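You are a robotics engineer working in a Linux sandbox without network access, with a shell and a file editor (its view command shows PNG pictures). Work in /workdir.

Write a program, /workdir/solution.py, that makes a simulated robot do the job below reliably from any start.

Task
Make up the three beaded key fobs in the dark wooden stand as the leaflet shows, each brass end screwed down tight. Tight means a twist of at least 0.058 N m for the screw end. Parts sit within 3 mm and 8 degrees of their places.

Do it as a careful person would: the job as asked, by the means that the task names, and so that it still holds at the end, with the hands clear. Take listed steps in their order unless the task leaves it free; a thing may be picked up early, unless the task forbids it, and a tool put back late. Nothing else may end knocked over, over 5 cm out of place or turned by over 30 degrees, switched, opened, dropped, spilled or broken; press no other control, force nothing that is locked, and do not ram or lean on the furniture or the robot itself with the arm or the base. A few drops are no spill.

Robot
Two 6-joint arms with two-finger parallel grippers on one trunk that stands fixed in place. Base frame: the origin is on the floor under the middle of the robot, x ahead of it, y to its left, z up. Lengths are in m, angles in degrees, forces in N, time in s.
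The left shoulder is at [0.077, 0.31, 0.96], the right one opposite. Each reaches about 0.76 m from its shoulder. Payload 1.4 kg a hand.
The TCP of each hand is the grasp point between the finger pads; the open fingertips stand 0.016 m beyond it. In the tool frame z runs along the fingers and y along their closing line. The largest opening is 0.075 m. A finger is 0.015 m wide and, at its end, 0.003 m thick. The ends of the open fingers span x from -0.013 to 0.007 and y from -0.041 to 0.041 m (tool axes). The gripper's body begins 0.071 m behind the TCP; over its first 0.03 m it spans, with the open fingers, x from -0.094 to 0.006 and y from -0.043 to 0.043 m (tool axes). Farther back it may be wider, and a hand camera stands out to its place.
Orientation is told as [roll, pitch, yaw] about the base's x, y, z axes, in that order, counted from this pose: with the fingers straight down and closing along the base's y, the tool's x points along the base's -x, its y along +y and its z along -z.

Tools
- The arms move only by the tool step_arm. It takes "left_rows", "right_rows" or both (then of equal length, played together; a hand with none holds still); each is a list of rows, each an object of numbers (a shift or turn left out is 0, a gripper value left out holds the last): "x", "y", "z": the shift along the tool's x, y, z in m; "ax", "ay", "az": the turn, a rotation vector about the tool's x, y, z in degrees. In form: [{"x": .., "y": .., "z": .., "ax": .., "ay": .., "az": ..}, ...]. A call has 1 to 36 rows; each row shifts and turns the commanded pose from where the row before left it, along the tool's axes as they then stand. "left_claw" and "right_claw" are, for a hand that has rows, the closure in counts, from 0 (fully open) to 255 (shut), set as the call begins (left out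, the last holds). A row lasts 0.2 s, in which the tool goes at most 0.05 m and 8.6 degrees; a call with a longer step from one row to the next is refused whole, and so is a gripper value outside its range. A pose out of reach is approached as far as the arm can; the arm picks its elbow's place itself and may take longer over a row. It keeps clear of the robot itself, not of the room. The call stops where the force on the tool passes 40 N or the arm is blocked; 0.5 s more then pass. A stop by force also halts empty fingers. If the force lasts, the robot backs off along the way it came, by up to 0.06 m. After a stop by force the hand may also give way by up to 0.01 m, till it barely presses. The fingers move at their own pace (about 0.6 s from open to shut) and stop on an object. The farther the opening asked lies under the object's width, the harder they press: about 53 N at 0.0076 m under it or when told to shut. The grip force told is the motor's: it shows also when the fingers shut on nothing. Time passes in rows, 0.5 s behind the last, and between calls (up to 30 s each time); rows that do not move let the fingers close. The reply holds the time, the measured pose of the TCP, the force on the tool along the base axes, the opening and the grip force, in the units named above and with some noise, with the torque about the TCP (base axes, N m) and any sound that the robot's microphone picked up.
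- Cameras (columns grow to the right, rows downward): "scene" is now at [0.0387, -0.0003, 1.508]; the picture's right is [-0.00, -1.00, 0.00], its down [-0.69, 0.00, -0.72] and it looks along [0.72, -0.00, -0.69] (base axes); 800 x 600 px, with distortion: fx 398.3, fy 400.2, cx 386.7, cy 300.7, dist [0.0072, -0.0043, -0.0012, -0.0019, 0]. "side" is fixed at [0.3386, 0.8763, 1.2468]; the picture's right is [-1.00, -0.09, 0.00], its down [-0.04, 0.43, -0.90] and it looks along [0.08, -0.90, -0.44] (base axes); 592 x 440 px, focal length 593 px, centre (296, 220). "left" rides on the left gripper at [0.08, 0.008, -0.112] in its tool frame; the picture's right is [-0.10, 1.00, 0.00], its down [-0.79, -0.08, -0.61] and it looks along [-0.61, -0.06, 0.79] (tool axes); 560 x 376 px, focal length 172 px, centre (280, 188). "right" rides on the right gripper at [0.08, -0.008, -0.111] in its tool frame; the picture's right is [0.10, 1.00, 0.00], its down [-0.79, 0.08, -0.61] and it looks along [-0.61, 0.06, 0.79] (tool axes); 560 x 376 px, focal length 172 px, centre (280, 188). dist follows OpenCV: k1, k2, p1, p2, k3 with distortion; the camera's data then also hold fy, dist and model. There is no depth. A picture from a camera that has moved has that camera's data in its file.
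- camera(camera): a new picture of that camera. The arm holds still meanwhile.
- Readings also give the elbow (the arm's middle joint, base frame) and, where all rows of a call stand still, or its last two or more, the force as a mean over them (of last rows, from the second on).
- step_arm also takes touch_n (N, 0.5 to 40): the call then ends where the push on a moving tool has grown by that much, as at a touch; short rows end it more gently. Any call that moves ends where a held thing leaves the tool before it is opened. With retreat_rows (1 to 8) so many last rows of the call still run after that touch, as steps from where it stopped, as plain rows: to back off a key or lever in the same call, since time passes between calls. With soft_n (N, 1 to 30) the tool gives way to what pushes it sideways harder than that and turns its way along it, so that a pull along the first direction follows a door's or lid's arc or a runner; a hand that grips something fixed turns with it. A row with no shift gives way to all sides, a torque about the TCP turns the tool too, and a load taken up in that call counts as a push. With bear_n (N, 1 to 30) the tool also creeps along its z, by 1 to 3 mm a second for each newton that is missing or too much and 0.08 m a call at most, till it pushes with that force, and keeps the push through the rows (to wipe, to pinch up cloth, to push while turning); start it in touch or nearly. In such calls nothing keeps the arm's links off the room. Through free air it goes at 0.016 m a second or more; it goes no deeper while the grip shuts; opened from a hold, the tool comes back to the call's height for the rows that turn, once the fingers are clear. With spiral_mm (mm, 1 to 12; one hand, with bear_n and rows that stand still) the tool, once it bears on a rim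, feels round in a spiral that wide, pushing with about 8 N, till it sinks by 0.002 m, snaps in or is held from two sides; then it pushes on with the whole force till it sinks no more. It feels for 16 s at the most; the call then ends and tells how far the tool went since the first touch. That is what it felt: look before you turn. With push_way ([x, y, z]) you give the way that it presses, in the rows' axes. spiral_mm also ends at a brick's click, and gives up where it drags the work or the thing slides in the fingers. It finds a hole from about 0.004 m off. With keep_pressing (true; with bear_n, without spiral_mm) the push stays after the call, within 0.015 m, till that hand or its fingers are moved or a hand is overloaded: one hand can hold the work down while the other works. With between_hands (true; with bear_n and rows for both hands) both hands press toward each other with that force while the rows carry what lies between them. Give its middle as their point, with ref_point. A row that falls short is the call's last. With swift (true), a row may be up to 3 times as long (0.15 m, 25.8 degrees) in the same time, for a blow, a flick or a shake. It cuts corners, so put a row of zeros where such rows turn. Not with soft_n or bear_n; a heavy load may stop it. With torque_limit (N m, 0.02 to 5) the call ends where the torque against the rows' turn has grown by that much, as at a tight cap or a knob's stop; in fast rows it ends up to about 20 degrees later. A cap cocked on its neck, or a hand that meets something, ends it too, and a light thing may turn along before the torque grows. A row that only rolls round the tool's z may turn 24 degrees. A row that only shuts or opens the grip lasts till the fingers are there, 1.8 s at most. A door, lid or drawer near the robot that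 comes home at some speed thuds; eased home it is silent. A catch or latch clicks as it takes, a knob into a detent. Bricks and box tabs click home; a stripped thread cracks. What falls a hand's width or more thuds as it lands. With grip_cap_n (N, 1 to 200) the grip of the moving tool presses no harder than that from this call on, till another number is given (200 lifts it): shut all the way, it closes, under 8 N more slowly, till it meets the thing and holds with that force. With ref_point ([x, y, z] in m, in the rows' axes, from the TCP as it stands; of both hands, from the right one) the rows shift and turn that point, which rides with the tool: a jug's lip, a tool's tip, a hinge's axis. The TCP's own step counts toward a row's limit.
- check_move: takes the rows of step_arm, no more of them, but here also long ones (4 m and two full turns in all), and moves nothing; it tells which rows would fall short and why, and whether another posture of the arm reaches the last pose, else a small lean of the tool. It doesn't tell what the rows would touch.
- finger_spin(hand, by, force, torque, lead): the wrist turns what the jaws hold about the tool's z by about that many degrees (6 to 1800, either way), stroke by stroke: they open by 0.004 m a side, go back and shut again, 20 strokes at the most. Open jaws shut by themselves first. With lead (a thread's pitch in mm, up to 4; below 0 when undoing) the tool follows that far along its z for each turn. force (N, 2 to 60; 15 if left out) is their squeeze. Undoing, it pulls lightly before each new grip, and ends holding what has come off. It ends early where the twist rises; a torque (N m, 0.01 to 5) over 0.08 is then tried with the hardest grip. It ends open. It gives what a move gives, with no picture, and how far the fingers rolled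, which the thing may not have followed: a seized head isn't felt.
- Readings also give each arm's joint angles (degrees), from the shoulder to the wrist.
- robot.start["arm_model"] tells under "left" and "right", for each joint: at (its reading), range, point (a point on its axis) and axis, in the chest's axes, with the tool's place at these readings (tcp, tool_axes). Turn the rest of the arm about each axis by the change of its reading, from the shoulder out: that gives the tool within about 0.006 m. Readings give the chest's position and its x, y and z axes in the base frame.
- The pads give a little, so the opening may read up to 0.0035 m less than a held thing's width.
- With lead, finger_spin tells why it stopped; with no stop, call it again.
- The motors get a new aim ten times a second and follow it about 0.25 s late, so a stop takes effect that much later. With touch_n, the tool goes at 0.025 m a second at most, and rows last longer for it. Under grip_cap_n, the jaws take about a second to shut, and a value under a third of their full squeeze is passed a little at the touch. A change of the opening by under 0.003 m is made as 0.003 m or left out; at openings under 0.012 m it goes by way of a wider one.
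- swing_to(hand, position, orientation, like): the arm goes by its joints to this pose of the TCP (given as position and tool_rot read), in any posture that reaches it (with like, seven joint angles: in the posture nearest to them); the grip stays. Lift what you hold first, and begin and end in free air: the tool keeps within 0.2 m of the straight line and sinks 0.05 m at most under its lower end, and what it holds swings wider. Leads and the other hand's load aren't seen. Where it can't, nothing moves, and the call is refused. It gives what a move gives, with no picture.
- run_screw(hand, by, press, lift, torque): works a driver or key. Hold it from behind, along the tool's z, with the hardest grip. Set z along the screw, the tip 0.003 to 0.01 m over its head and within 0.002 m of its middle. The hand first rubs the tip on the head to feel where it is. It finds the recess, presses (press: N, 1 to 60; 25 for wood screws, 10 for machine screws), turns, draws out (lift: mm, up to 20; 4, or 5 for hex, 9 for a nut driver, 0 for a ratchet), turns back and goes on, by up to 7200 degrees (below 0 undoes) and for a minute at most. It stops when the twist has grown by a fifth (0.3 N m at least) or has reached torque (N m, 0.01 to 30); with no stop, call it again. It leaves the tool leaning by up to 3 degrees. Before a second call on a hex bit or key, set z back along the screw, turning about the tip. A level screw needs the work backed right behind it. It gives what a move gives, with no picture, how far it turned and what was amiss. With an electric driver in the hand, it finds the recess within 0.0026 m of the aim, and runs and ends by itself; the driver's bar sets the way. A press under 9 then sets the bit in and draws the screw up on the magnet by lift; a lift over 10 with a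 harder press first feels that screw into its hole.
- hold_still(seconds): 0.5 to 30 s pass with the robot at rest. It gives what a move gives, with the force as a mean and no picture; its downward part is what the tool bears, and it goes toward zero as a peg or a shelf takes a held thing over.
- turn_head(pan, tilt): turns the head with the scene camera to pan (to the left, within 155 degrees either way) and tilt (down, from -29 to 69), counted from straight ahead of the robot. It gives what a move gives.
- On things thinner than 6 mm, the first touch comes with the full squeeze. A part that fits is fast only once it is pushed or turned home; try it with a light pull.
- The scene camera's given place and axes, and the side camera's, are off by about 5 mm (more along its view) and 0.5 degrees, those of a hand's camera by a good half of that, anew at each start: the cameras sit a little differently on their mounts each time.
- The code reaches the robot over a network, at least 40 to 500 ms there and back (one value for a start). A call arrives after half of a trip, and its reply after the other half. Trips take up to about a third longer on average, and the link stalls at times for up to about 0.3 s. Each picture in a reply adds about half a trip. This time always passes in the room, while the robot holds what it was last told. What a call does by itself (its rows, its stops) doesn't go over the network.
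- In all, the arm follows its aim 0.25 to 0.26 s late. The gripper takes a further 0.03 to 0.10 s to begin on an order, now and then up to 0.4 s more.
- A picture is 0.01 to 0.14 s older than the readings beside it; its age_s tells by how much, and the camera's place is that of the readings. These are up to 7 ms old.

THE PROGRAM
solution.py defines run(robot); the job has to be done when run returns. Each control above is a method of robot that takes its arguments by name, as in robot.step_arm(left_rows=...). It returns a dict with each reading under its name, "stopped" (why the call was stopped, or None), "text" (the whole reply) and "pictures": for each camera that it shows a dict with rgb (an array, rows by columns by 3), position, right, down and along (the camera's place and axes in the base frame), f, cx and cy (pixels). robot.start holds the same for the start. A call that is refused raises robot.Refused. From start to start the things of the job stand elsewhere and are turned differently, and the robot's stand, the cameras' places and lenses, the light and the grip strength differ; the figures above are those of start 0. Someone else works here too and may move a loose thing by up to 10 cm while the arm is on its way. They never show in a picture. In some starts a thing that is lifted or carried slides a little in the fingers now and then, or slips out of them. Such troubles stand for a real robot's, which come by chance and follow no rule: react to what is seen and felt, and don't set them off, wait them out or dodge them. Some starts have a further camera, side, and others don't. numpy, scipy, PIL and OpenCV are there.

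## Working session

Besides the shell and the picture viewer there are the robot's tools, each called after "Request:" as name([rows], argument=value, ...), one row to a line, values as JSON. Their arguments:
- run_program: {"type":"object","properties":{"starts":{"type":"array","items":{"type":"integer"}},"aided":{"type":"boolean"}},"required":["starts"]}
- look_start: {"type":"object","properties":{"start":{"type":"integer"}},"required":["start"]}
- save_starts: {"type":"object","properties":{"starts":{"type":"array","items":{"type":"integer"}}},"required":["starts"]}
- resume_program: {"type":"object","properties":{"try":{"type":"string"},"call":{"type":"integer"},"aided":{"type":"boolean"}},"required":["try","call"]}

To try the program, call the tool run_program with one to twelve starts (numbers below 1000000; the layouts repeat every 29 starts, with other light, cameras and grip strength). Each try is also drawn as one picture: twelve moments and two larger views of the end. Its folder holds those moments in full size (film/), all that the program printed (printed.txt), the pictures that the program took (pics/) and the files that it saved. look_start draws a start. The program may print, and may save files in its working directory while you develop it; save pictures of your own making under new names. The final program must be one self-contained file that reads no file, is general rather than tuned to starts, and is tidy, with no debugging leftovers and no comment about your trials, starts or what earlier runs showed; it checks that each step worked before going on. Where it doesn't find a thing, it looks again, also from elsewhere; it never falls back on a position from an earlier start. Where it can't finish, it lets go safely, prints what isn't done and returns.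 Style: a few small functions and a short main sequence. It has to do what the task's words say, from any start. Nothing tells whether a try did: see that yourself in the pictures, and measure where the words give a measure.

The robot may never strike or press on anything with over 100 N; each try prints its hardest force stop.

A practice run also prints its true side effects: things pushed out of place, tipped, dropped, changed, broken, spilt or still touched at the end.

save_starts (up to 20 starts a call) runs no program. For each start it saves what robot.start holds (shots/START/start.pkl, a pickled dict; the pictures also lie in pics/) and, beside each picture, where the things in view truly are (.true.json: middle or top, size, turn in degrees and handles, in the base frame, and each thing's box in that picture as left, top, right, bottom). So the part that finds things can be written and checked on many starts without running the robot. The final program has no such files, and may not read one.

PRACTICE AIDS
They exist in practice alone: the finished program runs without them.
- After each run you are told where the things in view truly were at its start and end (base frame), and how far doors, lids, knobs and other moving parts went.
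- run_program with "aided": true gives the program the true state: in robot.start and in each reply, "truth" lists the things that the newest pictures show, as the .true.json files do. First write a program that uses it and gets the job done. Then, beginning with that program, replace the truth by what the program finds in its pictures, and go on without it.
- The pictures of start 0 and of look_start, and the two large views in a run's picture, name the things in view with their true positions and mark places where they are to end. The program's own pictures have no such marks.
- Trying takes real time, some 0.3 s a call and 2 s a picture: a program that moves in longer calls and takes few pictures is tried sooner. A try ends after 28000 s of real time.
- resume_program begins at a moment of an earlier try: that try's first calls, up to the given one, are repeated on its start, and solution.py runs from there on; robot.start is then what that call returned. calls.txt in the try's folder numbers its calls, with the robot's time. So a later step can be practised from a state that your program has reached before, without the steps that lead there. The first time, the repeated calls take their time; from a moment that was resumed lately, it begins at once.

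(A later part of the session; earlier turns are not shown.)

```bash
cd /workdir && cat src/d_arm.py src/e_bench.py
```

```text
# ---------------------------------------------------------------- arms

class Arm:
    """One arm, with the difference between its readings and its true pose learnt from the mat's grid."""

    def __init__(self, bench, name):
        self.bench, self.robot, self.name, self.side = bench, bench.robot, name, 1 if name == 'left' else -1
        self.errors, self.doubt, self.sights = np.zeros(len(ERROR_SPREAD)), np.diag(ERROR_SPREAD ** 2), []
        self.play, self.q, self.drifts = np.zeros(6), None, []
        self.tcp_shift, self.strain, self.held, self.errand = np.zeros(3), np.zeros(3), None, None
        start = self.robot.start
        view, rot = View(start['pictures'][name]), tool_axes(*start[name + '_tool_rot'])
        self.mount = rot.T @ (view.at - start[name + '_position']), rot.T @ view.rot
        self.read(start)

    def read(self, reply):
        self.reply = reply
        self.gap, self.force = reply[self.name + '_finger_gap'], np.array(reply[self.name + '_force'])
        self.set_told(np.array(reply[self.name + '_position']), tool_axes(*reply[self.name + '_tool_rot']))

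    def set_told(self, p, rot):
        q = inverse(self.side, p, rot)
        if q is None:
            q = np.radians(np.delete(self.reply[self.name + '_joint angles'], 2))
        self.play = self.play if self.q is None else self.play_at(q)
        self.q, self.told = q, (p, rot)
        self.p, self.rot = self.true_pose(q, self.play)

    def play_at(self, q):
        return np.clip(self.play + self.q - q, -JOINT_PLAY, JOINT_PLAY)

    def model(self, q, play):
        """Tool pose, camera pose, and how the camera pose changes with the errors."""
        e, base = self.errors, shoulder(self.side)
        terms = np.hstack([np.eye(6), np.diag(q - np.radians([0, 40, 80, 30, 90, 0])), np.diag(play)])
        p, rot, points, axes = forward(self.side, q + play + terms @ e[12:])
        at, look = p + rot @ (self.mount[0] + e[6:9]), rot @ self.mount[1] @ turn(e[9:12])
        slope = np.block([[np.eye(3), np.zeros((3, 6)), look, axes.T @ terms],
                          [np.cross(np.eye(3), at - base).T, np.eye(3), rot, np.zeros((3, 3)),
                           np.cross(axes, at - points).T @ terms]])
        lean, foot = turn(e[:3]), base + e[3:6]
        return lean @ (p + rot @ self.tcp_shift - base) + foot, lean @ rot, lean @ (at - base) + foot, lean @ look, slope

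    def true_pose(self, q, play):
        """The model's tool pose, set right by what the latest pictures from like postures showed."""
        p, rot = self.model(q, play)[:2]
        fix, total = np.zeros(6), 0.01
        for age, (posture, drift) in enumerate(self.drifts):
            weight = 0.35 ** age * np.exp(-4 * np.sum((q - posture) ** 2))
            fix, total = fix + weight * drift, total + weight
        return p + fix[3:] / total, turn(fix[:3] / total) @ rot

    def refit(self):
        info, pull = np.diag(ERROR_SPREAD ** -2), -self.errors / ERROR_SPREAD ** 2
        for q, play, rot, at, weight in self.sights[:10] + self.sights[10:][-50:]:
            _, _, model_at, model_rot, slope = self.model(q, play)
            miss = np.r_[turn_of(rot @ model_rot.T), at - model_at]
            trust = 1 / (1 + miss @ weight @ miss / 40) if len(self.sights) > 8 else 1
            info, pull = info + trust * slope.T @ weight @ slope, pull + trust * slope.T @ weight @ miss
        self.doubt = np.linalg.inv(info)
        self.errors = self.errors + self.doubt @ pull

    def learn(self, fit):
        """Takes a camera pose from the grid into the model, unless it may belong to another square."""
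        noise = np.diag(np.r_[[0.0012] * 3, [0.0004] * 3] ** 2)
        _, _, at, rot, slope = self.model(self.q, self.play)
        miss = np.r_[turn_of(fit.rot @ rot.T), fit.at - at]
        odds = miss @ np.linalg.solve(slope @ self.doubt @ slope.T + fit.spread + 2 * noise, miss)
        self.last_fit = fit.share, odds, np.r_[np.degrees(miss[:3]), miss[3:] * 1000], False  # DEBUG
        if fit.share < (0.4 if len(self.sights) > 4 else 0.6) or odds > (160 if fit.share > 0.6 else 40):
            return
        self.last_fit = self.last_fit[:3] + (True,)  # DEBUG
        self.sights.append((self.q, self.play, fit.rot, fit.at, np.linalg.inv(fit.spread + noise)))
        for _ in range(1 if len(self.sights) > 8 else 4):
            self.refit()
        p, _, at, rot, _ = self.model(self.q, self.play)
        noise = noise * max(1, odds / 4)
        fix = noise @ np.linalg.solve(fit.spread + noise, np.r_[turn_of(fit.rot @ rot.T), fit.at - at])
        self.drifts = [(self.q, np.r_[fix[:3], fix[3:] + np.cross(fix[:3], p - at)])] + self.drifts[:5]

    def pose_view(self, view):
        """Gives a picture just taken the true pose of the hand and of its camera."""
        self.p, self.rot = view.tool = self.true_pose(self.q, self.play)
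        view.at = self.p + self.rot @ (self.mount[0] + self.errors[6:9] - self.tcp_shift)
        view.rot = self.rot @ self.mount[1] @ turn(self.errors[9:12])
        return view

    def look(self):
        """A picture of the hand's camera, taken once the arm is at rest, with its true pose."""
        for _ in range(4):
            reply, before, origin = self.robot.camera(camera=self.name), self.told[0], self.bench.origin
            view = View(reply['pictures'][self.name])
            rot = view.rot @ self.mount[1].T
            self.set_told(view.at - rot @ self.mount[0], rot)
            MOVED.append((CALLS[0], np.linalg.norm(self.told[0] - before), reply['pictures'][self.name]['age_s']))  # DEBUG
            if np.linalg.norm(self.told[0] - before) < 0.0005:
                break
        fit = fit_mat(self.pose_view(view), origin)
        if len(self.sights) < 6:
            fit = max(fit, fit_mat(seek_mat(view, origin), origin), key=lambda fit: fit.share)
        self.learn(fit)
        self.pose_view(view)
        record(self, view, reply)  # DEBUG
        return view

    def shift_frame(self, shift):
        self.errors[3:6] += shift
        self.sights = [(q, play, rot, at + shift, weight) for q, play, rot, at, weight in self.sights]
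        self.set_told(*self.told)

    def measure_fingers(self, views):
        """Puts the TCP where the open fingers show in the pictures."""
        view, (p, rot) = views[-1], views[-1].tool
        rays = view.rays(find_fingertips(views, view.pixel(p + (FINGERTIP + np.outer([1, -1], EY) * 0.0385) @ rot.T)))
        rays = rays @ view.rot.T @ rot
        rays = rays / rays[:, 2:]
        middle = rot.T @ (view.at - p) + rays.mean(0) * 0.0775 / np.linalg.norm(rays[0] - rays[1])
        if np.abs(middle - FINGERTIP).max() < 0.005:
            self.tcp_shift = self.tcp_shift + middle - FINGERTIP
        note('fingers', self.name, (middle - FINGERTIP) * 1000)  # DEBUG

    def rough_joints(self, p, rot):
        base, lean = shoulder(self.side), turn(self.errors[:3])
        q = inverse(self.side, lean.T @ (p - base - self.errors[3:6]) + base, lean.T @ rot)
        return None if q is None else q - self.errors[12:18]

    def joints_for(self, p, rot):
        """The readings at which the tool truly has this pose, or None out of reach."""
        q = self.rough_joints(p, rot)
        if q is None:
            return None
        for _ in range(3):
            got_p, got_rot = self.true_pose(q, self.play_at(q))
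            tcp, _, points, axes = forward(self.side, q)
            slope, miss = np.vstack([axes.T, np.cross(axes, tcp - points).T]), np.r_[turn_of(rot @ got_rot.T), p - got_p]
            q = q + np.linalg.solve(slope.T @ slope + 1e-6 * np.eye(6), slope.T @ miss)
        return q if np.all((q > JOINT_RANGE[:, 0]) & (q < JOINT_RANGE[:, 1])) else None

    def rows_through(self, path):
        rows, last, (p, rot) = [], self.q, self.told
        for q in path:
            end_p, end_rot = forward(self.side, q)[:2]
            count = int(max(np.linalg.norm(end_p - p) / 0.035, np.linalg.norm(turn_of(end_rot @ rot.T)) / 0.125,
                            np.abs(q - last).max() / 0.15)) + 1
            for share in np.arange(1, count + 1) / count:
                next_p, next_rot = forward(self.side, last + (q - last) * share)[:2]
                step = np.r_[rot.T @ (next_p - p), np.degrees(turn_of(rot.T @ next_rot))]
                rows.append(dict(zip(('x', 'y', 'z', 'ax', 'ay', 'az'), step.tolist())))
                p, rot = next_p, next_rot
            last = q
        return rows

    def send(self, path, claw=None, wait=0, **options):
        """Sets the claw, waits some rows and goes through a list of joint readings; tells whether it got through."""
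        rows = [{'x': 0.0}] * wait + self.rows_through(path)
        if claw is not None:
            options[self.name + '_claw'] = claw
        for first in range(0, len(rows), 36):
            try:
                self.read(self.robot.step_arm(**{self.name + '_rows': rows[first:first + 36]}, **options))
            except self.robot.Refused as refusal:
                raise Trouble(f'a move was refused: {refusal}') from refusal
            if self.reply['stopped']:
                note('STOPPED', self.reply['stopped'])  # DEBUG
                return False
        return True

    def move(self, p, rot=None, step=0.03, **options):
        """Goes straight to a true pose. What it falls short by adds up in strain."""
        rot = self.rot if rot is None else rot
        spin = turn_of(rot @ self.rot.T)
        count = int(max(np.linalg.norm(p - self.p) / step, np.linalg.norm(spin) / 0.11)) + 1
        path = [self.joints_for(self.p + (p - self.p) * share, turn(spin * share) @ self.rot)
                for share in np.arange(1, count + 1) / count]
        check(path[-1] is not None, 'a place is out of reach')
        check(self.send([q for q in path if q is not None], **options), 'the arm was stopped')
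        self.strain = self.strain + p - self.p

    def place_of(self, point):
        return self.p + self.rot @ point

    def bring(self, point, goal, rot, **options):
        """Takes a point that rides with the tool to a goal."""
        self.move(goal - rot @ point, rot, **options)

    def creep(self, point, goal, rot, step=0.0025, push=BEARING_LAG):
        """Lowers a point to a goal in short steps, steering gently; False if it comes to bear first."""
        while self.place_of(point)[2] > goal[2] + step / 2:
            if self.strain[2] < -push:
                return False
            here = self.place_of(point)
            self.bring(point, here + (goal - here) * [0.6, 0.6, 0] - step * EZ, rot)
            trace(self, point, goal)  # DEBUG
        return True

    def lower(self, point, goal, rot, run_up=0.012, **options):
        """Comes down to just over a goal and creeps the rest of the way."""
        self.bring(point, goal + run_up * EZ, rot, step=0.008)
        self.strain = np.zeros(3)
        return self.creep(point, goal, rot, **options)

    def ease(self):
        """Takes back most of the push."""
        self.move(self.p - self.strain * [0.5, 0.5, 0.7])

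    def grip(self, force):
        check(self.send([], SHUT, wait=6, grip_cap_n=force), 'the arm was stopped')

    def let_go(self):
        self.send([], AJAR, wait=3)
        self.held = None

    def rise(self, point=GRIP_POINT):
        """Lifts a point that rides with the tool to the height for travel."""
        lack = TRAVEL_Z + 0.004 - self.place_of(point)[2]
        if lack > 0.008:
            inward = (shoulder(self.side) - self.p) * [1, 1, 0]
            goals = [self.p + lack * EZ + share * inward for share in (0, 0.01, 0.025, 0.05, 0.1)]
            self.move(next((goal for goal in goals if self.joints_for(goal, self.rot) is not None), goals[-1]), step=0.012)

    def travel(self, point, goal, rot, **options):
        """Carries a point over everything to above a goal, keeping in front of the leaflet."""
        self.rise(point)
        here, front = self.place_of(point), self.bench.stand[0]
        if here[0] > front + 0.02 and abs(here[1] - goal[1]) > 0.03:
            self.bring(point, np.r_[front - 0.01, here[1], TRAVEL_Z], self.rot)
        self.bring(point, np.r_[goal[:2], TRAVEL_Z], rot, **options)

    def park(self):
        """Goes back beside the trunk, out of the scene camera's way."""
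        beside = 0.0 if self.bench.stand is None else self.bench.stand[1] * self.side
        home = np.array([0.22, self.side * max(0.3, beside + (0.40 if self.side > 0 else 0.33)), 0.95])
        if np.linalg.norm(home - self.p) > 0.03:
            self.rise()
            self.move(home, aim(0, 0))

    def calibrate(self):
        """Looks at the mat from several postures to learn the arm's errors."""
        far, views = min(self.bench.stand[0] - 0.06, 0.54), []
        for x, y, z, swing, tilt in ((.44, .14, .92, 0, 18), (.45, .12, .9, 15, 25), (.48, .16, .91, -20, 35),
                                     (far, .08, .91, 0, 45), (.44, 0, .9, -20, 20), (far - .02, -.03, .9, 15, 42),
                                     (.48, .24, .89, 15, 25), (.42, .1, .89, -10, 10)):
            p = np.array([x, y * self.side, z])
            rot = aim(self.bearing(p) + swing * self.side, tilt)
            if self.joints_for(p, rot) is not None:
                self.move(p, rot, claw=0)
                views.append(self.look())
        check(len(self.sights) > 4, "the mat's grid does not show")
        self.measure_fingers(views)
        return views

    def bearing(self, p):
        away = p - shoulder(self.side)
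        return np.degrees(np.arctan2(away[1], away[0]))


# ---------------------------------------------------------------- the bench

class Bench:
    """The robot and what it knows of the table."""

    def __init__(self, robot):
        self.robot, self.origin, self.stand = robot, np.zeros(2), None
        self.arms, self.anchored = [Arm(self, 'right'), Arm(self, 'left')], []
        self.scene, self.holder, self.beads, self.ends, self.tried, self.failures = None, None, [], [], [], 0
        self.sockets, self.slots, self.stacks, self.screwed = list(BAR_SOCKETS), [], [[], [], []], [0.0, 0.0, 0.0]

    def look_over(self, pan, tilt):
        for arm in self.arms:
            arm.park()
        self.robot.turn_head(pan=pan, tilt=tilt)
        self.scene = View(self.robot.camera(camera='scene')['pictures']['scene'])

    def settle_in(self):
        """Finds the stand and ties both arms to it."""
        for pose in HEAD_POSES:
            if self.stand is None:
                self.look_over(*pose)
                self.stand = find_stand([self.scene], (0.58, -0.05), (0.2, 0.25))
        check(self.stand is not None, 'the stand is not to be seen')
        self.slots = [np.r_[self.stand + (0, y), STAND_TOP] for y in SLOT_Y]
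        for arm in self.arms:
            if arm not in self.anchored:
                self.anchor(arm, arm.calibrate())
                arm.park()

    def anchor(self, arm, views):
        """Picks, of the grid's like squares, the one that puts the stand where the scene camera saw it."""
        seen = find_stand(views, self.stand, (0.06, 0.06))
        check(seen is not None, "the stand does not show in the hand's pictures")
        shift = self.stand - seen
        if self.anchored:
            shift = np.round(shift / MAT_PITCH) * MAT_PITCH
        else:
            self.origin = self.origin + shift
        note('anchor', arm.name, (self.stand - seen) * 1000, shift * 1000)  # DEBUG
        arm.shift_frame(np.r_[shift, 0])
        self.anchored.append(arm)

    def survey(self):
        """Finds the loose things anew, with the head turned another way after each failed try."""
        self.look_over(*HEAD_POSES[self.failures % len(HEAD_POSES)])
        self.holder = find_holder(self.scene, self.stand) or self.holder
        check(self.holder is not None, 'the holder is not to be seen')
        self.beads = [blob for blob in find_blobs(self.scene, self.stand, 0.751) if self.is_bead(blob)]
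        self.ends = [np.r_[blob.foot[:2], HOLDER_TOP] for blob in find_blobs(self.scene, self.stand, HOLDER_TOP + 0.007)
                     if self.over_holder(blob.foot, 0.003) and blob.colour[1] - blob.ground[1] < -0.27]
        record_scene(self)  # DEBUG

    def on_holder(self, place, z):
        middle, yaw = self.holder
        return np.r_[middle, z] + turn(EZ * np.radians(yaw)) @ np.r_[place, 0]

    def over_holder(self, point, margin):
        local = turn(-EZ * np.radians(self.holder[1])) @ (point - self.on_holder((0, 0), 0))
        return np.all(np.abs(local[:2]) < HOLDER_SIZE / 2 + margin)

    def tries_at(self, foot):
        return sum(np.linalg.norm(foot - place) < 0.015 for place in self.tried)

    def tip(self, fob):
        return self.slots[fob] + (BAR.height - TAB) * EZ

    def seat(self, fob, level):
        """Where the foot of the bead with that number belongs; the bar counts as the first part."""
        return self.slots[fob] + (COLLAR + sum(shape.height for shape in self.stacks[fob][1:level])) * EZ

    def is_bead(self, blob):
        """Whether a blob is coloured like a bead and lies on a tray or the mat, off the holder and the leaflet."""
        name, away = colour_name(blob.colour), blob.foot[:2] - self.stand
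        return (not self.over_holder(blob.foot, (0.012, 0.008))
                and blob.ground[0] < 0.24 and away[0] < (-0.035 if abs(away[1]) < 0.15 else 0.16)
                and colour_miss(blob.colour, name) < 3.5 and blob.strength > (1.7 if name == 'white' else 2.6))

    def columns(self, spare):
        """Upright cylinders (x, y, radius, top) round all that stands about, but for what stands at spare."""
        wide = [(*self.stand + (0, y), 0.034, STAND_TOP) for y in np.linspace(-0.11, 0.11, 9)]
        wide += [(*self.on_holder((0, y), 0)[:2], 0.032, HOLDER_TOP) for y in np.linspace(-0.06, 0.06, 5)]
        thin = [(*bead.foot[:2], 0.0105, bead.foot[2] + BARREL.height) for bead in self.beads]
        thin += [(*foot[:2], 0.009, foot[2] + END.height) for foot in self.ends]
        thin += [(*self.on_holder(socket, 0)[:2], 0.004, TRAY_Z + BAR.height) for socket in self.sockets]
        thin += [(*self.tip(fob)[:2], 0.011, self.tip(fob)[2] + 0.012) for fob in range(3) if self.stacks[fob]]
        return np.array(wide + [column for column in thin if np.linalg.norm(column[:2] - spare[:2]) > 0.012])

    def free_spots(self):
        """Places on the bare mat in front of the stand."""
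        log, points = self.scene.from_above(MAT_Z, self.stand - (0.12, 0), (0.12, 0.3), 0.005)
        tints = tint(log) - mat_tint(self.scene, self.stand)
        bare = np.pad((np.abs(tints[..., 2]) < 0.3) & (np.abs(tints[..., :2]).max(2) < 0.09), 1)
        room = ndi.distance_transform_edt(bare)[1:-1, 1:-1] * 0.005
        return points[::4, ::4][room[::4, ::4] > 0.032] + 0.0005 * EZ


# ---------------------------------------------------------------- planning

TILTS, HEADINGS = np.arange(22, 53, 3.0), np.arange(-72, 73, 6.0)
Plan = collections.namedtuple('Plan', 'cost arm source first second hold')


def stretch_cost(arm, point, rot):
    """How near the arm is to the end of its reach with its grip at a point."""
    q = arm.rough_joints(point - rot @ GRIP_POINT, rot)
    if q is None or min((q - JOINT_RANGE[:, 0]).min(), (JOINT_RANGE[:, 1] - q).min()) < 0.07 or q[2] < 0.56:
        return np.inf
    return (max(0.95 - q[2], 0) / 0.18) ** 2


def pose_cost(arm, point, heading, tilt, columns, top):
    """How awkward it is to come down on a point this way."""
    rot = aim(heading, tilt)
    cost = stretch_cost(arm, point, rot)
    if cost == np.inf:
        return cost
    balls = point + (HAND[:, :3] - GRIP_POINT) @ rot.T
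    across = np.linalg.norm(balls[:, None, :2] - columns[:, :2], axis=2) - columns[:, 2]
    room = np.hypot(across.clip(0), (balls[:, 2:] - columns[:, 3]).clip(0)).min(1) - HAND[:, 3]
    room[0] = min(room[0], balls[0, 2] - HAND[0, 3] - TRAY_Z - 0.006)
    if room.min() < 0.002:
        return np.inf
    return (max(cost, stretch_cost(arm, np.r_[point[:2], top], rot)) + (((0.012 - room).clip(0) / 0.004) ** 2).sum()
            + ((heading - arm.bearing(point)) / 22) ** 2 + ((tilt - 32) / 18) ** 2)


def pose_costs(bench, arm, foot, hold, yaw=0.0):
    columns, point = bench.columns(foot), foot + hold * EZ
    return np.array([[pose_cost(arm, point, heading + yaw, tilt, columns, TRAVEL_Z + hold) for heading in HEADINGS]
                     for tilt in TILTS])


def plan_carry(bench, arm, source, target, hold, yaw=None):
    """The tool axes to take a part with and to set it down with; with yaw, the part must turn back by that much."""
    first, second = pose_costs(bench, arm, source, hold, yaw or 0.0), pose_costs(bench, arm, target, hold)
    total = first[:, :, None] + second[:, None, :]
    if yaw is not None:
        total = np.where(np.eye(len(HEADINGS)), total, np.inf)
    tilt, start, end = np.unravel_index(total.argmin(), total.shape)
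    return Plan(total.min(), arm, source, aim(HEADINGS[start] + (yaw or 0.0), TILTS[tilt]),
                aim(HEADINGS[end], TILTS[tilt]), hold)


def cheapest(plans):
    plan = min(plans, key=lambda plan: plan.cost, default=None)
    return plan if plan and plan.cost < np.inf else None


def plan_relay(bench, source, target, hold):
    """A plan to a free spot from which the other arm can go on, and that spot."""
    first, second = sorted(bench.arms, key=lambda arm: np.linalg.norm(source - shoulder(arm.side)))
    spots = sorted(bench.free_spots(), key=lambda spot: max(np.linalg.norm(spot - shoulder(side)) for side in (1, -1)))
    options = []
    for spot in spots[:24:2]:
        plan = plan_carry(bench, first, source, spot, hold)
        options.append((plan.cost + plan_carry(bench, second, spot, target, hold).cost, plan, spot))
    return min(options, key=lambda option: option[0], default=(np.inf, None, None))


def plan_strokes(bench, arm, point, tilts, stretch):
    """The width, the tilt and the two headings of the widest easy turn about a point."""
    columns, best = bench.columns(point), (0, 0, 0, 0)
    for tilt in tilts:
        easy = [heading for heading in range(-66, 67, 3) if abs(heading - arm.bearing(point)) < 48
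                and stretch_cost(arm, point, aim(heading, tilt)) <= stretch
                and pose_cost(arm, point, heading, tilt, columns, point[2] + 0.03) < 11]
        run = max(np.split(easy, np.nonzero(np.diff(easy) > 3)[0] + 1), key=len)
        if len(run) and run[-1] - run[0] > best[0]:
            best = run[-1] - run[0], tilt, run[-1], run[0]
    return best
```

```bash
cd /workdir && cat src/f_steps.py
```

```text
# ---------------------------------------------------------------- taking and setting down

def sight(bench, plan, shape):
    """Comes in over a part; returns its foot as the hand's camera finds it, and the pictures."""
    arm, foot, views = plan.arm, plan.source, []
    bench.tried.append(foot)
    aside = min((way * 0.06 * plan.first[:, 1] for way in (1, -1)), key=lambda shift: stretch_cost(
        arm, foot + shift + 0.1 * EZ, plan.first) + 10 * max(foot[0] + shift[0] - bench.stand[0], 0) + abs(foot[1] + shift[1]))
    aside = aside if shape is BAR else np.zeros(3)
    arm.travel(GRIP_POINT, foot + aside, plan.first, claw=OPEN)
    for offset, reach in ((aside + 0.08 * EZ, 0.015), (0.055 * EZ if shape is BAR else 0.04 * EZ, 0.006)):
        arm.bring(GRIP_POINT, foot + offset + plan.hold * EZ, plan.first, step=0.015)
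        views.append(arm.look())
        foot = locate(views, shape.pieces, foot, reach)[0]
        report('sight', arm, views[-1], shape, foot, shows(views[-1], shape.pieces, foot), foot - plan.source)  # DEBUG
        check(shows(views[-1], shape.pieces, foot) > 0.38, f'no {shape.name} is where it was seen')
    return foot, views


def grasp(plan, shape, foot):
    """Closes the fingers on a standing part and notes where its foot is in the hand."""
    arm = plan.arm
    check(arm.lower(GRIP_POINT, foot + plan.hold * EZ, plan.first), 'the fingers met something')
    arm.grip(60 if shape is BAR else 20)
    check(abs(arm.gap - shape.gap) < 0.002, f'the fingers did not close on the {shape.name}')
    arm.look()
    arm.held, arm.errand = arm.rot.T @ (foot - arm.p) * [1, 0, 1], (shape, foot, plan.first)
    note('held', arm.held * 1000, 'aside', (arm.rot.T @ (foot - arm.p))[1] * 1000, 'gap', arm.gap)  # DEBUG


def still_holds(arm):
    return arm.gap > arm.errand[0].gap / 2 and 'left the tool' not in (arm.reply['stopped'] or '')


def check_held(arm):
    check(still_holds(arm), f'the {arm.errand[0].name} slipped out of the fingers')


def follow_held(arm):
    """Looks at the held part and follows it if it has slid; returns the picture."""
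    shape, view, foot = arm.errand[0], arm.look(), arm.place_of(arm.held)
    seen, score = locate([view], BAR_HEAD if shape is BAR else shape.pieces, foot, 0.006, (arm.rot[:, 1], EZ))
    aside, rise = (seen - foot) @ arm.rot[:, 1], (seen - foot)[2]
    report('in hand', arm, view, shape, foot, score, np.array([0, aside, rise]))  # DEBUG
    check_held(arm)
    if score > 0.55:
        arm.held = arm.held + 0.6 * aside * EY + arm.rot[2] * rise * (shape is not BAR and abs(rise) > 0.0014)
    return view


def come_over(arm, goal, rot):
    """Carries the held part to just over a goal, and returns two pictures taken on the way down."""
    arm.travel(arm.held, goal, rot)
    views = []
    for rise in (0.028, 0.012):
        arm.bring(arm.held, goal + rise * EZ, rot, step=0.012)
        views.append(follow_held(arm))
    return views


def put_down(arm, spot, rot):
    """Stands the held part on a level place, or a bar in a socket."""
    if arm.errand[0] is BAR:
        come_over(arm, np.r_[spot[:2], HOLDER_TOP], rot)
        push_into_slot(arm, np.r_[spot[:2], HOLDER_TOP], rot)
    else:
        come_over(arm, spot + 0.012 * EZ, rot)
        arm.lower(arm.held, spot, rot, push=0.007)
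    arm.ease()
    arm.let_go()


def drag(arm, centre, way, stops):
    """Slides the bearing part along a line through a centre, twisting it to and fro, till it sinks."""
    level, rot, twists = arm.p[2], arm.rot, itertools.cycle(np.radians([3, 6, 3, -3, -6, -3]))
    for stop in stops:
        push = np.sign(stop) * way
        while (arm.place_of(arm.held) - centre) @ push < abs(stop) and arm.strain @ push < 0.022:
            here = arm.place_of(arm.held)
            astray = (centre - here) * (EX + EY - way)
            steer = 0.4 * astray * (arm.strain * np.sign(astray) < 0.006) - 0.0002 * EZ * (arm.strain[2] > -BEARING_LAG)
            arm.bring(arm.held, here + 0.0014 * push + steer, turn(EZ * next(twists)) @ rot)
            trace(arm, arm.held, None)  # DEBUG
            if arm.p[2] < level - 0.0018:
                arm.move(arm.p - arm.strain * [0.8, 0.8, 0])
                return True
    return False


def look_back(arm, foot):
    """Draws the open hand up from a part and gives pictures of it, one by one, from several places."""
    heading, tilt = heading_of(arm.rot), tilt_of(arm.rot)
    for rise, swing in ((0.05, 0), (0.08, 0), (0.08, 20), (0.08, -20)):
        goal, rot = np.r_[foot[:2], max(foot[2] + rise, arm.place_of(GRIP_POINT)[2] + 0.025 * (not swing))], aim(heading + swing, tilt)
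        if swing:
            arm.rise()
            goal[2] = max(goal[2], TRAVEL_Z)
        if stretch_cost(arm, goal, rot) < np.inf:
            arm.bring(GRIP_POINT, goal, rot, step=0.012)
        yield arm.look()


def stands(view, shape, foot, low, high):
    """Whether a part shows in its place, no lower and no higher than that."""
    across = view.tool[1][:, 1]
    seen, score = locate([view], shape.pieces, foot, 0.006, (across, EZ))
    report('confirm', None, view, shape, foot, score, np.array([0, (seen - foot) @ across, (seen - foot)[2]]))  # DEBUG
    return score > 0.5 and abs((seen - foot) @ across) < 0.003 and low < (seen - foot)[2] < high


# ---------------------------------------------------------------- bars

def push_into_slot(arm, slot, rot):
    """Lowers the held bar well into a slot, dragging it across or along where it catches."""
    goal = slot - (TAB - 0.002) * EZ
    arm.lower(arm.held, goal - 0.0006 * EX, rot, run_up=TAB + 0.006, step=0.002, push=0.007)
    for _ in range(4):
        depth = slot[2] - arm.place_of(arm.held)[2]
        note('depth', depth * 1000)  # DEBUG
        check_held(arm)
        if depth > 0.009:
            return True
        way, reach = (EX, 0.005) if depth < 0.0025 else (EY, 0.004)
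        if not drag(arm, slot, way, reach * np.array([0.7, -0.7, 1, -1])):
            return False
        arm.strain[2] = max(arm.strain[2], -0.003)
        arm.creep(arm.held, goal, aim(heading_of(arm.rot), tilt_of(rot)), step=0.002, push=0.008)
    return False


def draw_bar(bench, plan):
    """Takes a bar out of the holder, and sets the grip right by the socket that it leaves."""
    arm, foot = plan.arm, sight(bench, plan, BAR)[0]
    grasp(plan, BAR, foot)
    p, rot = arm.p, arm.rot
    arm.move(arm.p + 0.036 * EZ, step=0.008)
    view = arm.look()
    socket, score = locate([view], slot_outline(bench.holder[1]), np.r_[foot[:2], HOLDER_TOP], 0.005)
    report('socket', arm, view, BAR, socket, score, socket - foot)  # DEBUG
    if score > 0.75:
        foot = np.r_[socket[:2], foot[2]]
        arm.held, arm.errand = rot.T @ (foot - p) * [1, 0, 1], (BAR, foot, plan.first)


def plan_any(bench, shape, feet, target, holds, yaw=None):
    """The easiest plan for one of several like parts."""
    check(feet, f'no {shape.name} is to be seen')
    plan = min((plan_carry(bench, arm, foot, target, hold, yaw) for arm in bench.arms for foot in feet for hold in holds),
               key=lambda plan: plan.cost + 60 * plan.hold + 20 * bench.tries_at(plan.source))
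    check(plan.cost < np.inf, f'no arm can bring the {shape.name} to its place')
    show(plan)  # DEBUG
    return plan


def set_bar(bench, fob):
    """Moves a bar from the holder into a slot of the stand."""
    bench.survey()
    feet = [bench.on_holder(socket, TRAY_Z) for socket in bench.sockets]
    plan = plan_any(bench, BAR, feet, bench.slots[fob] - TAB * EZ, (0.05, 0.072), bench.holder[1])
    arm = plan.arm
    draw_bar(bench, plan)
    for _ in range(5):
        views = come_over(arm, bench.slots[fob], plan.second)
        slot, score = locate(views, slot_outline(0), bench.slots[fob], 0.005)
        report('slot', arm, views[-1], BAR, slot, score, slot - bench.slots[fob])  # DEBUG
        check(score > 0.7, 'the slot does not show')
        bench.slots[fob] = slot
        if push_into_slot(arm, slot, plan.second):
            break
    else:
        raise Trouble('the bar does not go into its slot')
    arm.ease()
    arm.let_go()
    bench.sockets = [socket for socket, foot in zip(bench.sockets, feet) if foot is not plan.source]
    bench.stacks[fob] = [BAR]
    foot = slot - TAB * EZ
    if not any(stands(view, BAR, foot, -0.002, 0.0045) for view in look_back(arm, foot)):
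        raise Unfinished(f'bar {fob + 1} does not stand right in its slot')


# ---------------------------------------------------------------- beads

def plan_bead(bench, colour, shape, seat, left_at):
    """A plan for the likeliest such bead, and the spot to leave it on if the other arm has to go on with it."""
    def doubt(bead):
        handed_over = left_at is not None and np.linalg.norm(bead.foot - left_at) < 0.015
        return bench.tries_at(bead.foot) + 1.5 * (colour_name(bead.colour) != colour) - 2 * handed_over

    found = [bead for bead in bench.beads if colour_miss(bead.colour, colour) < 5]
    found = [bead for bead in found if doubt(bead) == min(map(doubt, found))]
    check(found, f'no {colour} {shape.name} bead is to be seen')
    if colour in ('white', 'yellow'):
        found = [(max if shape is DISC else min)(found, key=lambda bead: bead.colour[2] - bead.ground[2])]
    plan = cheapest(plan_carry(bench, arm, bead.foot, seat, shape.hold) for arm in bench.arms for bead in found)
    if plan and plan.cost < 14:
        return plan, None
    cost, relay, spot = plan_relay(bench, found[0].foot, seat, shape.hold)
    if plan and plan.cost < cost + 6:
        return plan, None
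    check(cost < np.inf, f'no arm can bring the {colour} bead to its bar')
    return relay, spot


def take_bead(bench, plan, colour, shape):
    """Picks up a bead once the hand's camera has shown it to be of the right colour and shape."""
    foot, views = sight(bench, plan, shape)
    seen, other = part_colour(views[0], shape, foot, bench.stand), DISC if shape is BARREL else BARREL
    ratio = locate(views, other.pieces, foot, 0.004)[1] / locate(views, shape.pieces, foot, 0.001)[1]
    note('colour', colour, shape.name, seen, colour_name(seen), ratio)  # DEBUG
    check(colour_name(seen) == colour and ratio < 1, f'that is no {colour} {shape.name} bead')
    grasp(plan, shape, foot)


def thread(arm, tip, seat, rot):
    """Lowers the held bead over the tip of a bar and down to its seat."""
    for shift in (-0.0007, -0.0027, 0.0013, -0.0007, -0.0045, 0.0035):
        come_over(arm, tip, rot)
        if arm.lower(arm.held, tip + shift * ahead_of(rot) - 0.008 * EZ, rot, run_up=0.016, push=0.009):
            break
        note('blocked at', (arm.place_of(arm.held) - tip) * 1000)  # DEBUG
    else:
        raise Trouble('the bead does not go over the tip')
    check_held(arm)
    arm.bring(arm.held, (seat + arm.place_of(arm.held)) / 2, rot, step=0.004)
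    arm.bring(arm.held, seat + 0.004 * EZ, rot, step=0.004)
    note('release', (arm.place_of(arm.held) - seat) * 1000, arm.gap)  # DEBUG


def add_bead(bench, fob, colour, shape):
    """Finds a bead and threads it onto a bar, by way of the mat where one arm cannot do it."""
    seat, spot = bench.seat(fob, len(bench.stacks[fob])), None
    for _ in range(3):
        bench.survey()
        plan, spot = plan_bead(bench, colour, shape, seat + 0.004 * EZ, spot)
        show(plan, spot)  # DEBUG
        take_bead(bench, plan, colour, shape)
        if spot is None:
            break
        put_down(plan.arm, spot, plan.second)
    else:
        raise Trouble('the bead does not come within reach')
    arm = plan.arm
    try:
        thread(arm, bench.tip(fob), seat, plan.second)
    except Trouble:
        # A bead that slips out right over its bar may have dropped onto it.
        if still_holds(arm) or np.linalg.norm((arm.place_of(arm.held) - seat)[:2]) > 0.004:
            raise
    arm.let_go()
    check(any(colour_name(part_colour(view, shape, seat, bench.stand)) == colour for view in look_back(arm, seat)),
          'the bead does not show on its bar')
    bench.stacks[fob].append(shape)


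# ---------------------------------------------------------------- brass ends

def arc(arm, point, centre, tilt, start, end):
    """Joint readings that turn the hand from one heading to another, with a point of it kept at a centre."""
    headings = np.linspace(start, end, int(abs(end - start) / 7) + 2)[1:]
    path = [arm.joints_for(centre - aim(heading, tilt) @ point, aim(heading, tilt)) for heading in headings]
    check(all(q is not None for q in path), 'a turn is out of reach')
    return path


def lifts_the_beads(bench, arm, fob, before):
    """Pulls lightly at the held end and sees whether the bar and its beads come along."""
    level = arm.p[2]
    for lift in (0.005, 0.008):
        for _ in range(10):
            if arm.p[2] < level + lift:
                arm.move(arm.p + 0.003 * EZ)
        view = arm.look()
        report('pull', arm, view, BAR, bench.slots[fob] - TAB * EZ, 0.0, np.array([arm.p[2] - level, 0, stack_rise(before, view, bench.slots[fob])]))  # DEBUG
        if stack_rise(before, view, bench.slots[fob]) > 0.0027:
            return True
    return False


def start_thread(bench, arm, fob, tilt):
    """Sets the held end on the tip and turns it till it has caught the thread."""
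    tip = bench.tip(fob)
    width, _, first, last = plan_strokes(bench, arm, tip + END.hold * EZ, [tilt], stretch=2)
    check(width > 20, 'the brass end cannot be turned')
    first, last = (first + last) / 2 + np.array([0.5, -0.5]) * min(width, 80)
    note('first stroke', first, last, tilt)  # DEBUG
    come_over(arm, tip, aim(last, tilt))
    for shift in (-0.0007, -0.0025, 0.0012, -0.0007, -0.004, 0.003):
        rot = aim(first, tilt)
        before = come_over(arm, tip, rot)[-1]
        arm.lower(arm.held, tip + shift * ahead_of(rot) - 0.008 * EZ, rot, run_up=0.016, push=0.009)
        foot = arm.place_of(arm.held)
        note('set on', (foot - tip) * 1000, arm.strain * 1000)  # DEBUG
        arm.send(arc(arm, arm.held, np.r_[tip[:2], foot[2]], tilt, first, last))
        note('turned', (arm.place_of(arm.held) - tip) * 1000)  # DEBUG
        check_held(arm)
        if lifts_the_beads(bench, arm, fob, before):
            arm.strain = np.zeros(3)
            arm.creep(arm.held, np.r_[tip[:2], foot[2]], aim(last, tilt), push=0.012)
            note('back down', (arm.place_of(arm.held) - tip) * 1000)  # DEBUG
            return
    raise Trouble('the brass end does not catch the thread')


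def add_end(bench, fob):
    """Takes a brass end from the holder and starts it on a bar."""
    bench.survey()
    strays = [bead.foot for bead in bench.beads if colour_name(bead.colour) in ('yellow', 'brown')]
    plan = plan_any(bench, END, bench.ends or strays, bench.tip(fob), [END.hold])
    grasp(plan, END, sight(bench, plan, END)[0])
    start_thread(bench, plan.arm, fob, tilt_of(plan.second))
    plan.arm.let_go()


def stroke(arm, centre, tilt, start, end, **options):
    """Takes the end afresh and turns it clockwise; returns by how many degrees."""
    arm.send(arc(arm, PAD, centre, tilt, heading_of(arm.rot), start), AJAR, wait=2)
    for _ in range(5):
        if np.abs(arm.place_of(PAD) - centre).max() > 0.0013:
            arm.bring(PAD, centre, aim(start, tilt))
    here = arm.place_of(PAD)
    arm.send(arc(arm, PAD, np.r_[centre[:2], here[2]], tilt, start, end), SHUT, wait=5, grip_cap_n=30, **options)
    note('stroke', (here - centre) * 1000, (arm.place_of(PAD) - centre) * 1000, 'gap', arm.gap, 'by', start - heading_of(arm.rot), arm.reply[arm.name + '_torque'], arm.reply.get('sound', ''))  # DEBUG
    return start - heading_of(arm.rot)


def screw_down(bench, arm, fob, tilt, start, end):
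    """Turns an end till the twist has stopped two strokes in a row, then on till the fingers slip on it."""
    stops, misses, middle = 0, [], (start + end) / 2
    while stops < 3:
        centre = bench.tip(fob) + (0.0025 * max(1 - bench.screwed[fob] / 2000, 0) + 0.0012 * sum(misses) - 0.0005) * EZ
        if stops < 2:
            turned = stroke(arm, centre, tilt, start, end, torque_limit=0.08)
        else:
            turned = stroke(arm, centre, tilt, middle + 15, middle - 15)
        if abs(arm.gap - END.gap) > 0.002:
            misses.append(np.sign(arm.gap - END.gap))
            check(len(misses) < 5, 'the fingers keep missing the brass end')
            continue
        bench.screwed[fob] += max(turned, 40)
        stops = stops + 1 if stops == 2 or arm.reply['stopped'] and bench.screwed[fob] > 1500 else 0
        if bench.screwed[fob] > 4500:
            raise Unfinished(f'brass end {fob + 1} turns without getting tight')
    note('total', bench.screwed[fob], misses)  # DEBUG


def tighten(bench, fob):
    """Screws down an end that has caught its thread, with the arm that can turn it best."""
    tip = bench.tip(fob)
    (width, tilt, start, end), arm = max(((plan_strokes(bench, arm, tip - 0.003 * EZ, range(34, 59, 4), stretch=0), arm)
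                                          for arm in bench.arms), key=lambda item: item[0][0])
    check(width > 20, 'no arm can turn the brass end')
    note('strokes', arm.name, tilt, start, end)  # DEBUG
    for other in bench.arms:
        if other is not arm:
            other.park()
    arm.travel(GRIP_POINT, tip, aim((start + end) / 2, tilt), claw=AJAR)
    seen = []
    for heading in (end, start):
        arm.send(arc(arm, PAD, tip + 0.026 * EZ, tilt, heading_of(arm.rot), heading))
        seen.append(stands(arm.look(), END, tip - 0.0045 * EZ, -0.005, 0.006))
    check(any(seen), 'the brass end does not show on its bar')
    arm.bring(PAD, tip + 0.002 * EZ, aim(start, tilt), step=0.005)
    screw_down(bench, arm, fob, tilt, start, end)
    arm.let_go()
    foot = tip - 0.0068 * EZ
    check(any(stands(view, END, foot, -0.003, 0.002) for view in look_back(arm, foot)), 'the brass end is not down')
```

```bash
cd /workdir && cat src/z_main.py dev/build.py dev/debug.py dev/lab.py; cat /tmp/p8.py; cat /tmp/r.sh
```

```text
# ---------------------------------------------------------------- the job

FOBS = ([('black', DISC), ('orange', BARREL), ('white', DISC), ('orange', BARREL), ('black', DISC)],
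        [('blue', BARREL), ('white', BARREL), ('red', BARREL), ('blue', BARREL)],
        [('green', BARREL), ('yellow', BARREL), ('brown', BARREL), ('green', BARREL)])


def free_hand(arm):
    """Puts a part that is still held back where it came from, opens the fingers and parks."""
    try:
        if arm.held is not None and still_holds(arm):
            put_down(arm, *arm.errand[1:])
    except Trouble:
        pass
    arm.let_go()
    try:
        arm.park()
    except Trouble as trouble:
        print(f'The {arm.name} arm is not parked: {trouble}')


def attempt(bench, what, step, *arguments):
    """Does a step, starting it over when it goes wrong."""
    bench.tried = []
    for failures in range(6):
        bench.failures = failures
        note('=====', what, 't', bench.arms[0].reply['time_s'], bench.arms[1].reply['time_s'])  # DEBUG
        store(bench, what)  # DEBUG
        try:
            return step(bench, *arguments)
        except Trouble as trouble:
            print(f'{what}: {trouble}')
            note('TROUBLE', what, trouble)  # DEBUG
            for arm in bench.arms:
                free_hand(arm)
    raise Unfinished(f'{what} is not done')


def run(robot):
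    bench = Bench(robot)
    try:
        attempt(bench, 'finding the stand', Bench.settle_in)
        for fob in range(3):
            attempt(bench, f'bar {fob + 1}', set_bar, fob)
        for level in range(5):
            for fob, beads in enumerate(FOBS):
                if level < len(beads):
                    attempt(bench, f'bead {level + 1} of fob {fob + 1}', add_bead, fob, *beads[level])
        for fob in range(3):
            attempt(bench, f'brass end {fob + 1}', add_end, fob)
            attempt(bench, f'tightening brass end {fob + 1}', tighten, fob)
    except Unfinished as reason:
        print('The fobs are not finished:', reason)
    for arm in bench.arms:
        free_hand(arm)
import sys,glob,re
src=''.join(open(f).read().rstrip('\n')+'\n\n\n' for f in sorted(glob.glob('/workdir/src/*.py'))).rstrip('\n')+'\n'
if 'final' in sys.argv: src=''.join(l for l in src.splitlines(True) if '# DEBUG' not in l)
else: src+=open('/workdir/dev/debug.py').read()+''.join(open(f).read() for f in sys.argv[1:])
open('/workdir/solution.py','w').write(src); compile(src,'solution.py','exec'); print(len(src.splitlines()),'lines')


import pickle
np.set_printoptions(precision=2, suppress=True, linewidth=220)
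MOVED = []
CALLS, OFFS, OFFSET = [0], [], np.zeros(3)
def note(*a):
    a = [round(x, 4) if isinstance(x, float) else x for x in a]
    with open('notes.txt', 'a') as f:
        if TRACE: print('   trace', *TRACE, file=f); TRACE.clear()
        print(*a, file=f)
TRACE = []
def trace(arm, point, goal):
    p = arm.place_of(point)
    if goal is not None: TRACE.goal = goal
    TRACE.append('(%.1f %.1f %.1f|%.0f %.0f %.0f)' % (*((p - TRACE.goal) * 1000), *arm.strain * 1000))
class Trace(list): goal = 0
TRACE = Trace()
def dump(d):
    with open('log.pkl', 'ab') as f: pickle.dump(d, f)
def slim(view): return {k: v for k, v in view.__dict__.items() if k not in ('rgb', 'image')}
def record(arm, view, reply):
    view.truth, view.call = reply.get('truth'), CALLS[0]
    if arm in arm.bench.anchored and len(OFFS) < 40 and arm.gap > 0.03:
        for t in view.truth or []:
            g = np.r_[t['centre'][:2], TRAY_Z]; u = view.pixel(g)
            if t['name'].split()[0] not in ('bead', 'white') and t['foot_top_z'][0] < 0.746 and t['foot_top_z'][0] > 0.743 and np.linalg.norm(g - view.at) < 0.27 and 30 < u[0] < 530 and 20 < u[1] < 150:
                f, q = locate([view], (DISC if 'disc' in t['name'] else BARREL).pieces, g, 0.016)
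                if q > 0.65: OFFS.append(f - g); OFFSET[:] = np.median(OFFS, 0)
    dump(dict(kind='look', name=arm.name, view=slim(view), q=arm.q, gap=arm.gap, held=arm.held, call=CALLS[0], fit=getattr(arm, 'last_fit', None), moved=list(MOVED))); MOVED.clear()
    f = getattr(arm, 'last_fit', (0, 0, 0))
    if not f[3]: note('  NOFIT #%d' % CALLS[0], arm.name, 'share %.2f odds %.0f' % f[:2], f[2])
def record_scene(bench):
    dump(dict(kind='scene', view=slim(bench.scene), call=CALLS[0], stand=bench.stand, truth=LAST[0].get('truth')))
    note('survey #%d' % CALLS[0], 'holder', bench.holder and (bench.holder[0] * 1000, round(bench.holder[1], 1)), ' '.join(colour_name(b.colour) for b in bench.beads))
def report(what, arm, view, shape, foot, score, extra):
    T = [t for t in view.truth or [] if (shape.name == 'bar') == (t['name'] == 'bead bar')]; s = ''
    if T and shape.name != 'end':
        t = min(T, key=lambda t: np.linalg.norm(np.r_[t['centre'][:2], t['foot_top_z'][0]] - foot))
        s = 'truth %s %s tilt %s' % (t['name'].split()[0], ((foot - OFFSET - np.r_[t['centre'][:2], t['foot_top_z'][0] + 0.0004]) * 1000).round(1), t['tilt'])
    dump(dict(kind='report', what=what, shape=shape.name, foot=foot, score=score, extra=extra, call=view.call))
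    note(' ', what, '#%d' % view.call, shape.name, 'score %.2f' % score, (extra * 1000).round(1), s)
def show(plan, spot=None):
    note('plan', plan.arm.name, 'cost %.1f' % plan.cost, plan.source * 1000, 'headings %.0f %.0f tilt %.0f' % (heading_of(plan.first), heading_of(plan.second), tilt_of(plan.first)), 'hold', plan.hold, '' if spot is None else ('via', spot * 1000))
def store(bench, what):
    keep = lambda o, drop: {k: v for k, v in o.__dict__.items() if k not in drop}
    dump(dict(kind='store', what=what, call=CALLS[0], offset=OFFSET.copy(), stacks=[[x.name for x in st] for st in bench.stacks], bench=keep(bench, ('robot', 'arms', 'scene', 'beads', 'stacks', 'anchored')), arms=[keep(a, ('robot', 'bench', 'reply', 'errand')) for a in bench.arms]))
    note('call', CALLS[0], 'offset', OFFSET * 1000, len(OFFS))
LAST = [None]
class Counted:
    def __init__(self, robot): self._robot = robot; self.start = robot.start; self.Refused = robot.Refused
    def __getattr__(self, name):
        def call(**k):
            CALLS[0] += 1; LAST[0] = getattr(self._robot, name)(**k)
            for line in LAST[0]['text'].splitlines():
                if any(w in line.lower() for w in ('sound', 'heard', 'crack', 'thud', 'click')): note('SOUND', CALLS[0], line[:150])
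            return LAST[0]
        return call
_run = run
def run(robot):
    try: _run(Counted(robot))
    except Exception:
        import traceback; note(traceback.format_exc()); print('CRASH', traceback.format_exc()[-200:])
_print = print
import sys,pickle,time,os; sys.path.insert(0,'dev')
from show import load, sheet
import glob
for f in sorted(glob.glob('src/[a-y]_*.py')): exec(compile(open(f).read(),f,'exec'))
np.set_printoptions(precision=4, suppress=True, linewidth=200)
def record(*a): pass
def note(*a): print(*a)
def mk(d):
    v=View.__new__(View); v.__dict__.update(d); v.image=cv2.GaussianBlur(v.rgb.astype(np.float32),(0,0),0.5); return v
def data(): return pickle.load(open('v/data.pkl','rb'))
def top(v,z,c,half,step,gain=1.0):
    log,P=v.from_above(z,c,half,step); im=(np.exp(log)-8).clip(0,255)
    return (255*(im/255)**(1/gain)).astype(np.uint8)[::-1,::-1].copy()
def runlog(run): return load(f'runs/{run}/log.pkl')
def view_of(run,call,L=None):
    l=[l for l in (L or runlog(run)) if l['kind'] in('look','scene') and l['call']==call][0]
    cams=[int(x.split()[0]) for x in open(f'runs/{run}/calls.txt') if x.split()[-1]=='camera']; fs=sorted((f for f in glob.glob(f'runs/{run}/pics/*.png') if '/000_' not in f),key=lambda f:int(os.path.basename(f).split('_')[0]))
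    f=fs[cams.index(call)-len(cams)]; return mk(dict(l['view'],rgb=cv2.imread(f)[...,::-1].copy()))
def crop(v,point,w=40,h=40,k=4,marks=(),label=''):
    c=np.round(v.pixel(point))+.5; im=cv2.resize(cv2.getRectSubPix(v.rgb,(2*w,2*h),tuple(c.tolist())),None,fx=k,fy=k,interpolation=cv2.INTER_CUBIC)
    for (pieces,foot),col in zip(marks,((255,0,0),(0,255,0),(0,255,255))):
        for p in pieces:
            for e in outline(v,foot+p)[0][::2]: cv2.circle(im,tuple(np.round((e-c+[w,h])*k-.5).astype(int).tolist()),1,col,-1)
    im=im[::-1,::-1].copy() if not v.lens.any() else im
    cv2.putText(im,str(label),(3,14),0,0.45,(255,255,0),1); return im
SH={s.name:s for s in (BAR,BARREL,DISC,END)}
def rep_crop(run,r,L,**k):
    v=view_of(run,r['call'],L); sh=SH[r['shape']]; pieces=slot_outline(0) if r['what'] in('socket','slot') else sh.pieces
    foot=r['foot']-(BAR.height*EZ if r['what']=='rod' else 0)
    return crop(v,foot+(0.03 if sh is BAR and r['what']!='rod' else 0.075 if sh is BAR else 0.007)*EZ,marks=[(pieces,foot)],label='%s %d %s'%(run.split('t')[-1],r['call'],r['what']),**k)

def restore(st):
    b=Bench.__new__(Bench); b.__dict__.update(st['bench']); b.beads=[]; b.stacks=[[SH[n] for n in s] for s in st['stacks']]; b.arms=[]
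    for d in st['arms']:
        a=Arm.__new__(Arm); a.__dict__.update(d); a.bench=b; b.arms.append(a)
    return b
exec(open('dev/lab.py').read())
D=pickle.load(open('v/d3.pkl','rb'))
ticks=np.arange(-15,16)*0.001; offs=np.stack(np.meshgrid(ticks,ticks),-1).reshape(-1,2)@np.array([EX,EY])
def bore(view,shape,foot,offsets):
    c=foot+shape.height*EZ
    sh=(view.pixel(c+offsets)-view.pixel(c))[:,None]
    ring=lambda r: np.log(view.sample(view.pixel(c+lathe(r,0,0)[:32:4])+sh).mean(2)+25)
    return (np.percentile(ring(0.0048),25,axis=1)-ring(0.0008).mean(1)).clip(0,0.8)
import collections
res=collections.defaultdict(list)
for o in D:
    v=mk(o['views'][0]); sh=SH[o['shape']]
    A=contrast(v,sh.pieces[:1],o['guess'],offs,1.2); B=contrast(v,sh.pieces[1:],o['guess'],offs,1.2); C=contrast(v,sh.pieces,o['guess'],offs,1.2); K=bore(v,sh,o['guess'],offs)
    d=np.linalg.norm((o['guess']+offs-o['true'])[:,:2],axis=1); r=np.linalg.norm(offs,axis=1)
    for name,S in dict(now=C,half=(A+B)/2,bore=C+0.4*K,prior=C-0.06*(r/0.01)**2,both=C+0.4*K-0.04*(r/0.01)**2).items():
        res[name,o['colour'] if o['colour'] in('white','black','yellow') else 'other'].append((S[d<0.003].max()-S[d>0.005].max(),o['run'],o['call']))
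for k in sorted(res): 
    m=sorted(res[k]); print(k,len(m),'margins',np.round([x[0] for x in m[:5]],2),'median %.2f'%m[len(m)//2][0],m[0][1:])
for d in runs/$1_*; do echo "== $d"; awk '/^depth/{s=s" "sprintf("%.0f",$2)} /^RESULT/{print $0, " D:", s; s=""} /Error|Trouble|TROUBLE/{print} /confirm/{s=""}' $d/notes.txt; done
```

```bash
cd /workdir && export OMP_NUM_THREADS=1 && sed -i 's/    for name,S in dict/    if not (d<0.003).any(): print("far",o["run"],o["call"],o["colour"],np.linalg.norm((o["guess"]-o["true"])[:2])); continue\n    for name,S in dict/' /tmp/p8.py && python3 /tmp/p8.py
```

```text
far 023_start31 572 black 0.15651159701440662
far 023_start31 591 green 0.1575694450075903
('bore', 'black') 66 margins [0.43 0.46 0.49 0.49 0.5 ] median 0.58 ('024_start36', 247)
('bore', 'other') 26 margins [0.5  0.5  0.51 0.52 0.52] median 0.57 ('023_start39', 463)
('bore', 'white') 74 margins [0.23 0.38 0.38 0.39 0.39] median 0.45 ('029_start44', 141)
('bore', 'yellow') 31 margins [0.47 0.47 0.5  0.51 0.52] median 0.54 ('023_start39', 386)
('both', 'black') 66 margins [0.48 0.51 0.52 0.52 0.54] median 0.62 ('024_start36', 247)
('both', 'other') 26 margins [0.51 0.52 0.52 0.53 0.54] median 0.60 ('023_start39', 463)
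('both', 'white') 74 margins [0.28 0.38 0.39 0.4  0.4 ] median 0.46 ('029_start44', 141)
('both', 'yellow') 31 margins [0.48 0.5  0.52 0.52 0.52] median 0.56 ('023_start39', 386)
('half', 'black') 66 margins [0.17 0.17 0.19 0.19 0.19] median 0.23 ('024_start36', 711)
('half', 'other') 26 margins [0.13 0.14 0.16 0.16 0.17] median 0.19 ('024_start45', 475)
('half', 'white') 74 margins [0.06 0.14 0.15 0.17 0.17] median 0.22 ('029_start44', 141)
('half', 'yellow') 31 margins [0.17 0.17 0.18 0.18 0.18] median 0.20 ('024_start44', 409)
('now', 'black') 66 margins [0.27 0.27 0.27 0.28 0.29] median 0.32 ('024_start36', 247)
('now', 'other') 26 margins [0.19 0.19 0.22 0.22 0.23] median 0.25 ('024_start45', 475)
('now', 'white') 74 margins [-0.01  0.07  0.08  0.08  0.08] median 0.13 ('029_start44', 141)
('now', 'yellow') 31 margins [0.17 0.18 0.19 0.2  0.2 ] median 0.22 ('024_start36', 429)
('prior', 'black') 66 margins [0.28 0.29 0.29 0.29 0.29] median 0.33 ('024_start36', 247)
('prior', 'other') 26 margins [0.2  0.22 0.24 0.24 0.25] median 0.28 ('024_start45', 475)
('prior', 'white') 74 margins [0.05 0.08 0.08 0.1  0.1 ] median 0.15 ('029_start44', 141)
('prior', 'yellow') 31 margins [0.2  0.2  0.2  0.2  0.21] median 0.24 ('023_start16', 394)
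```

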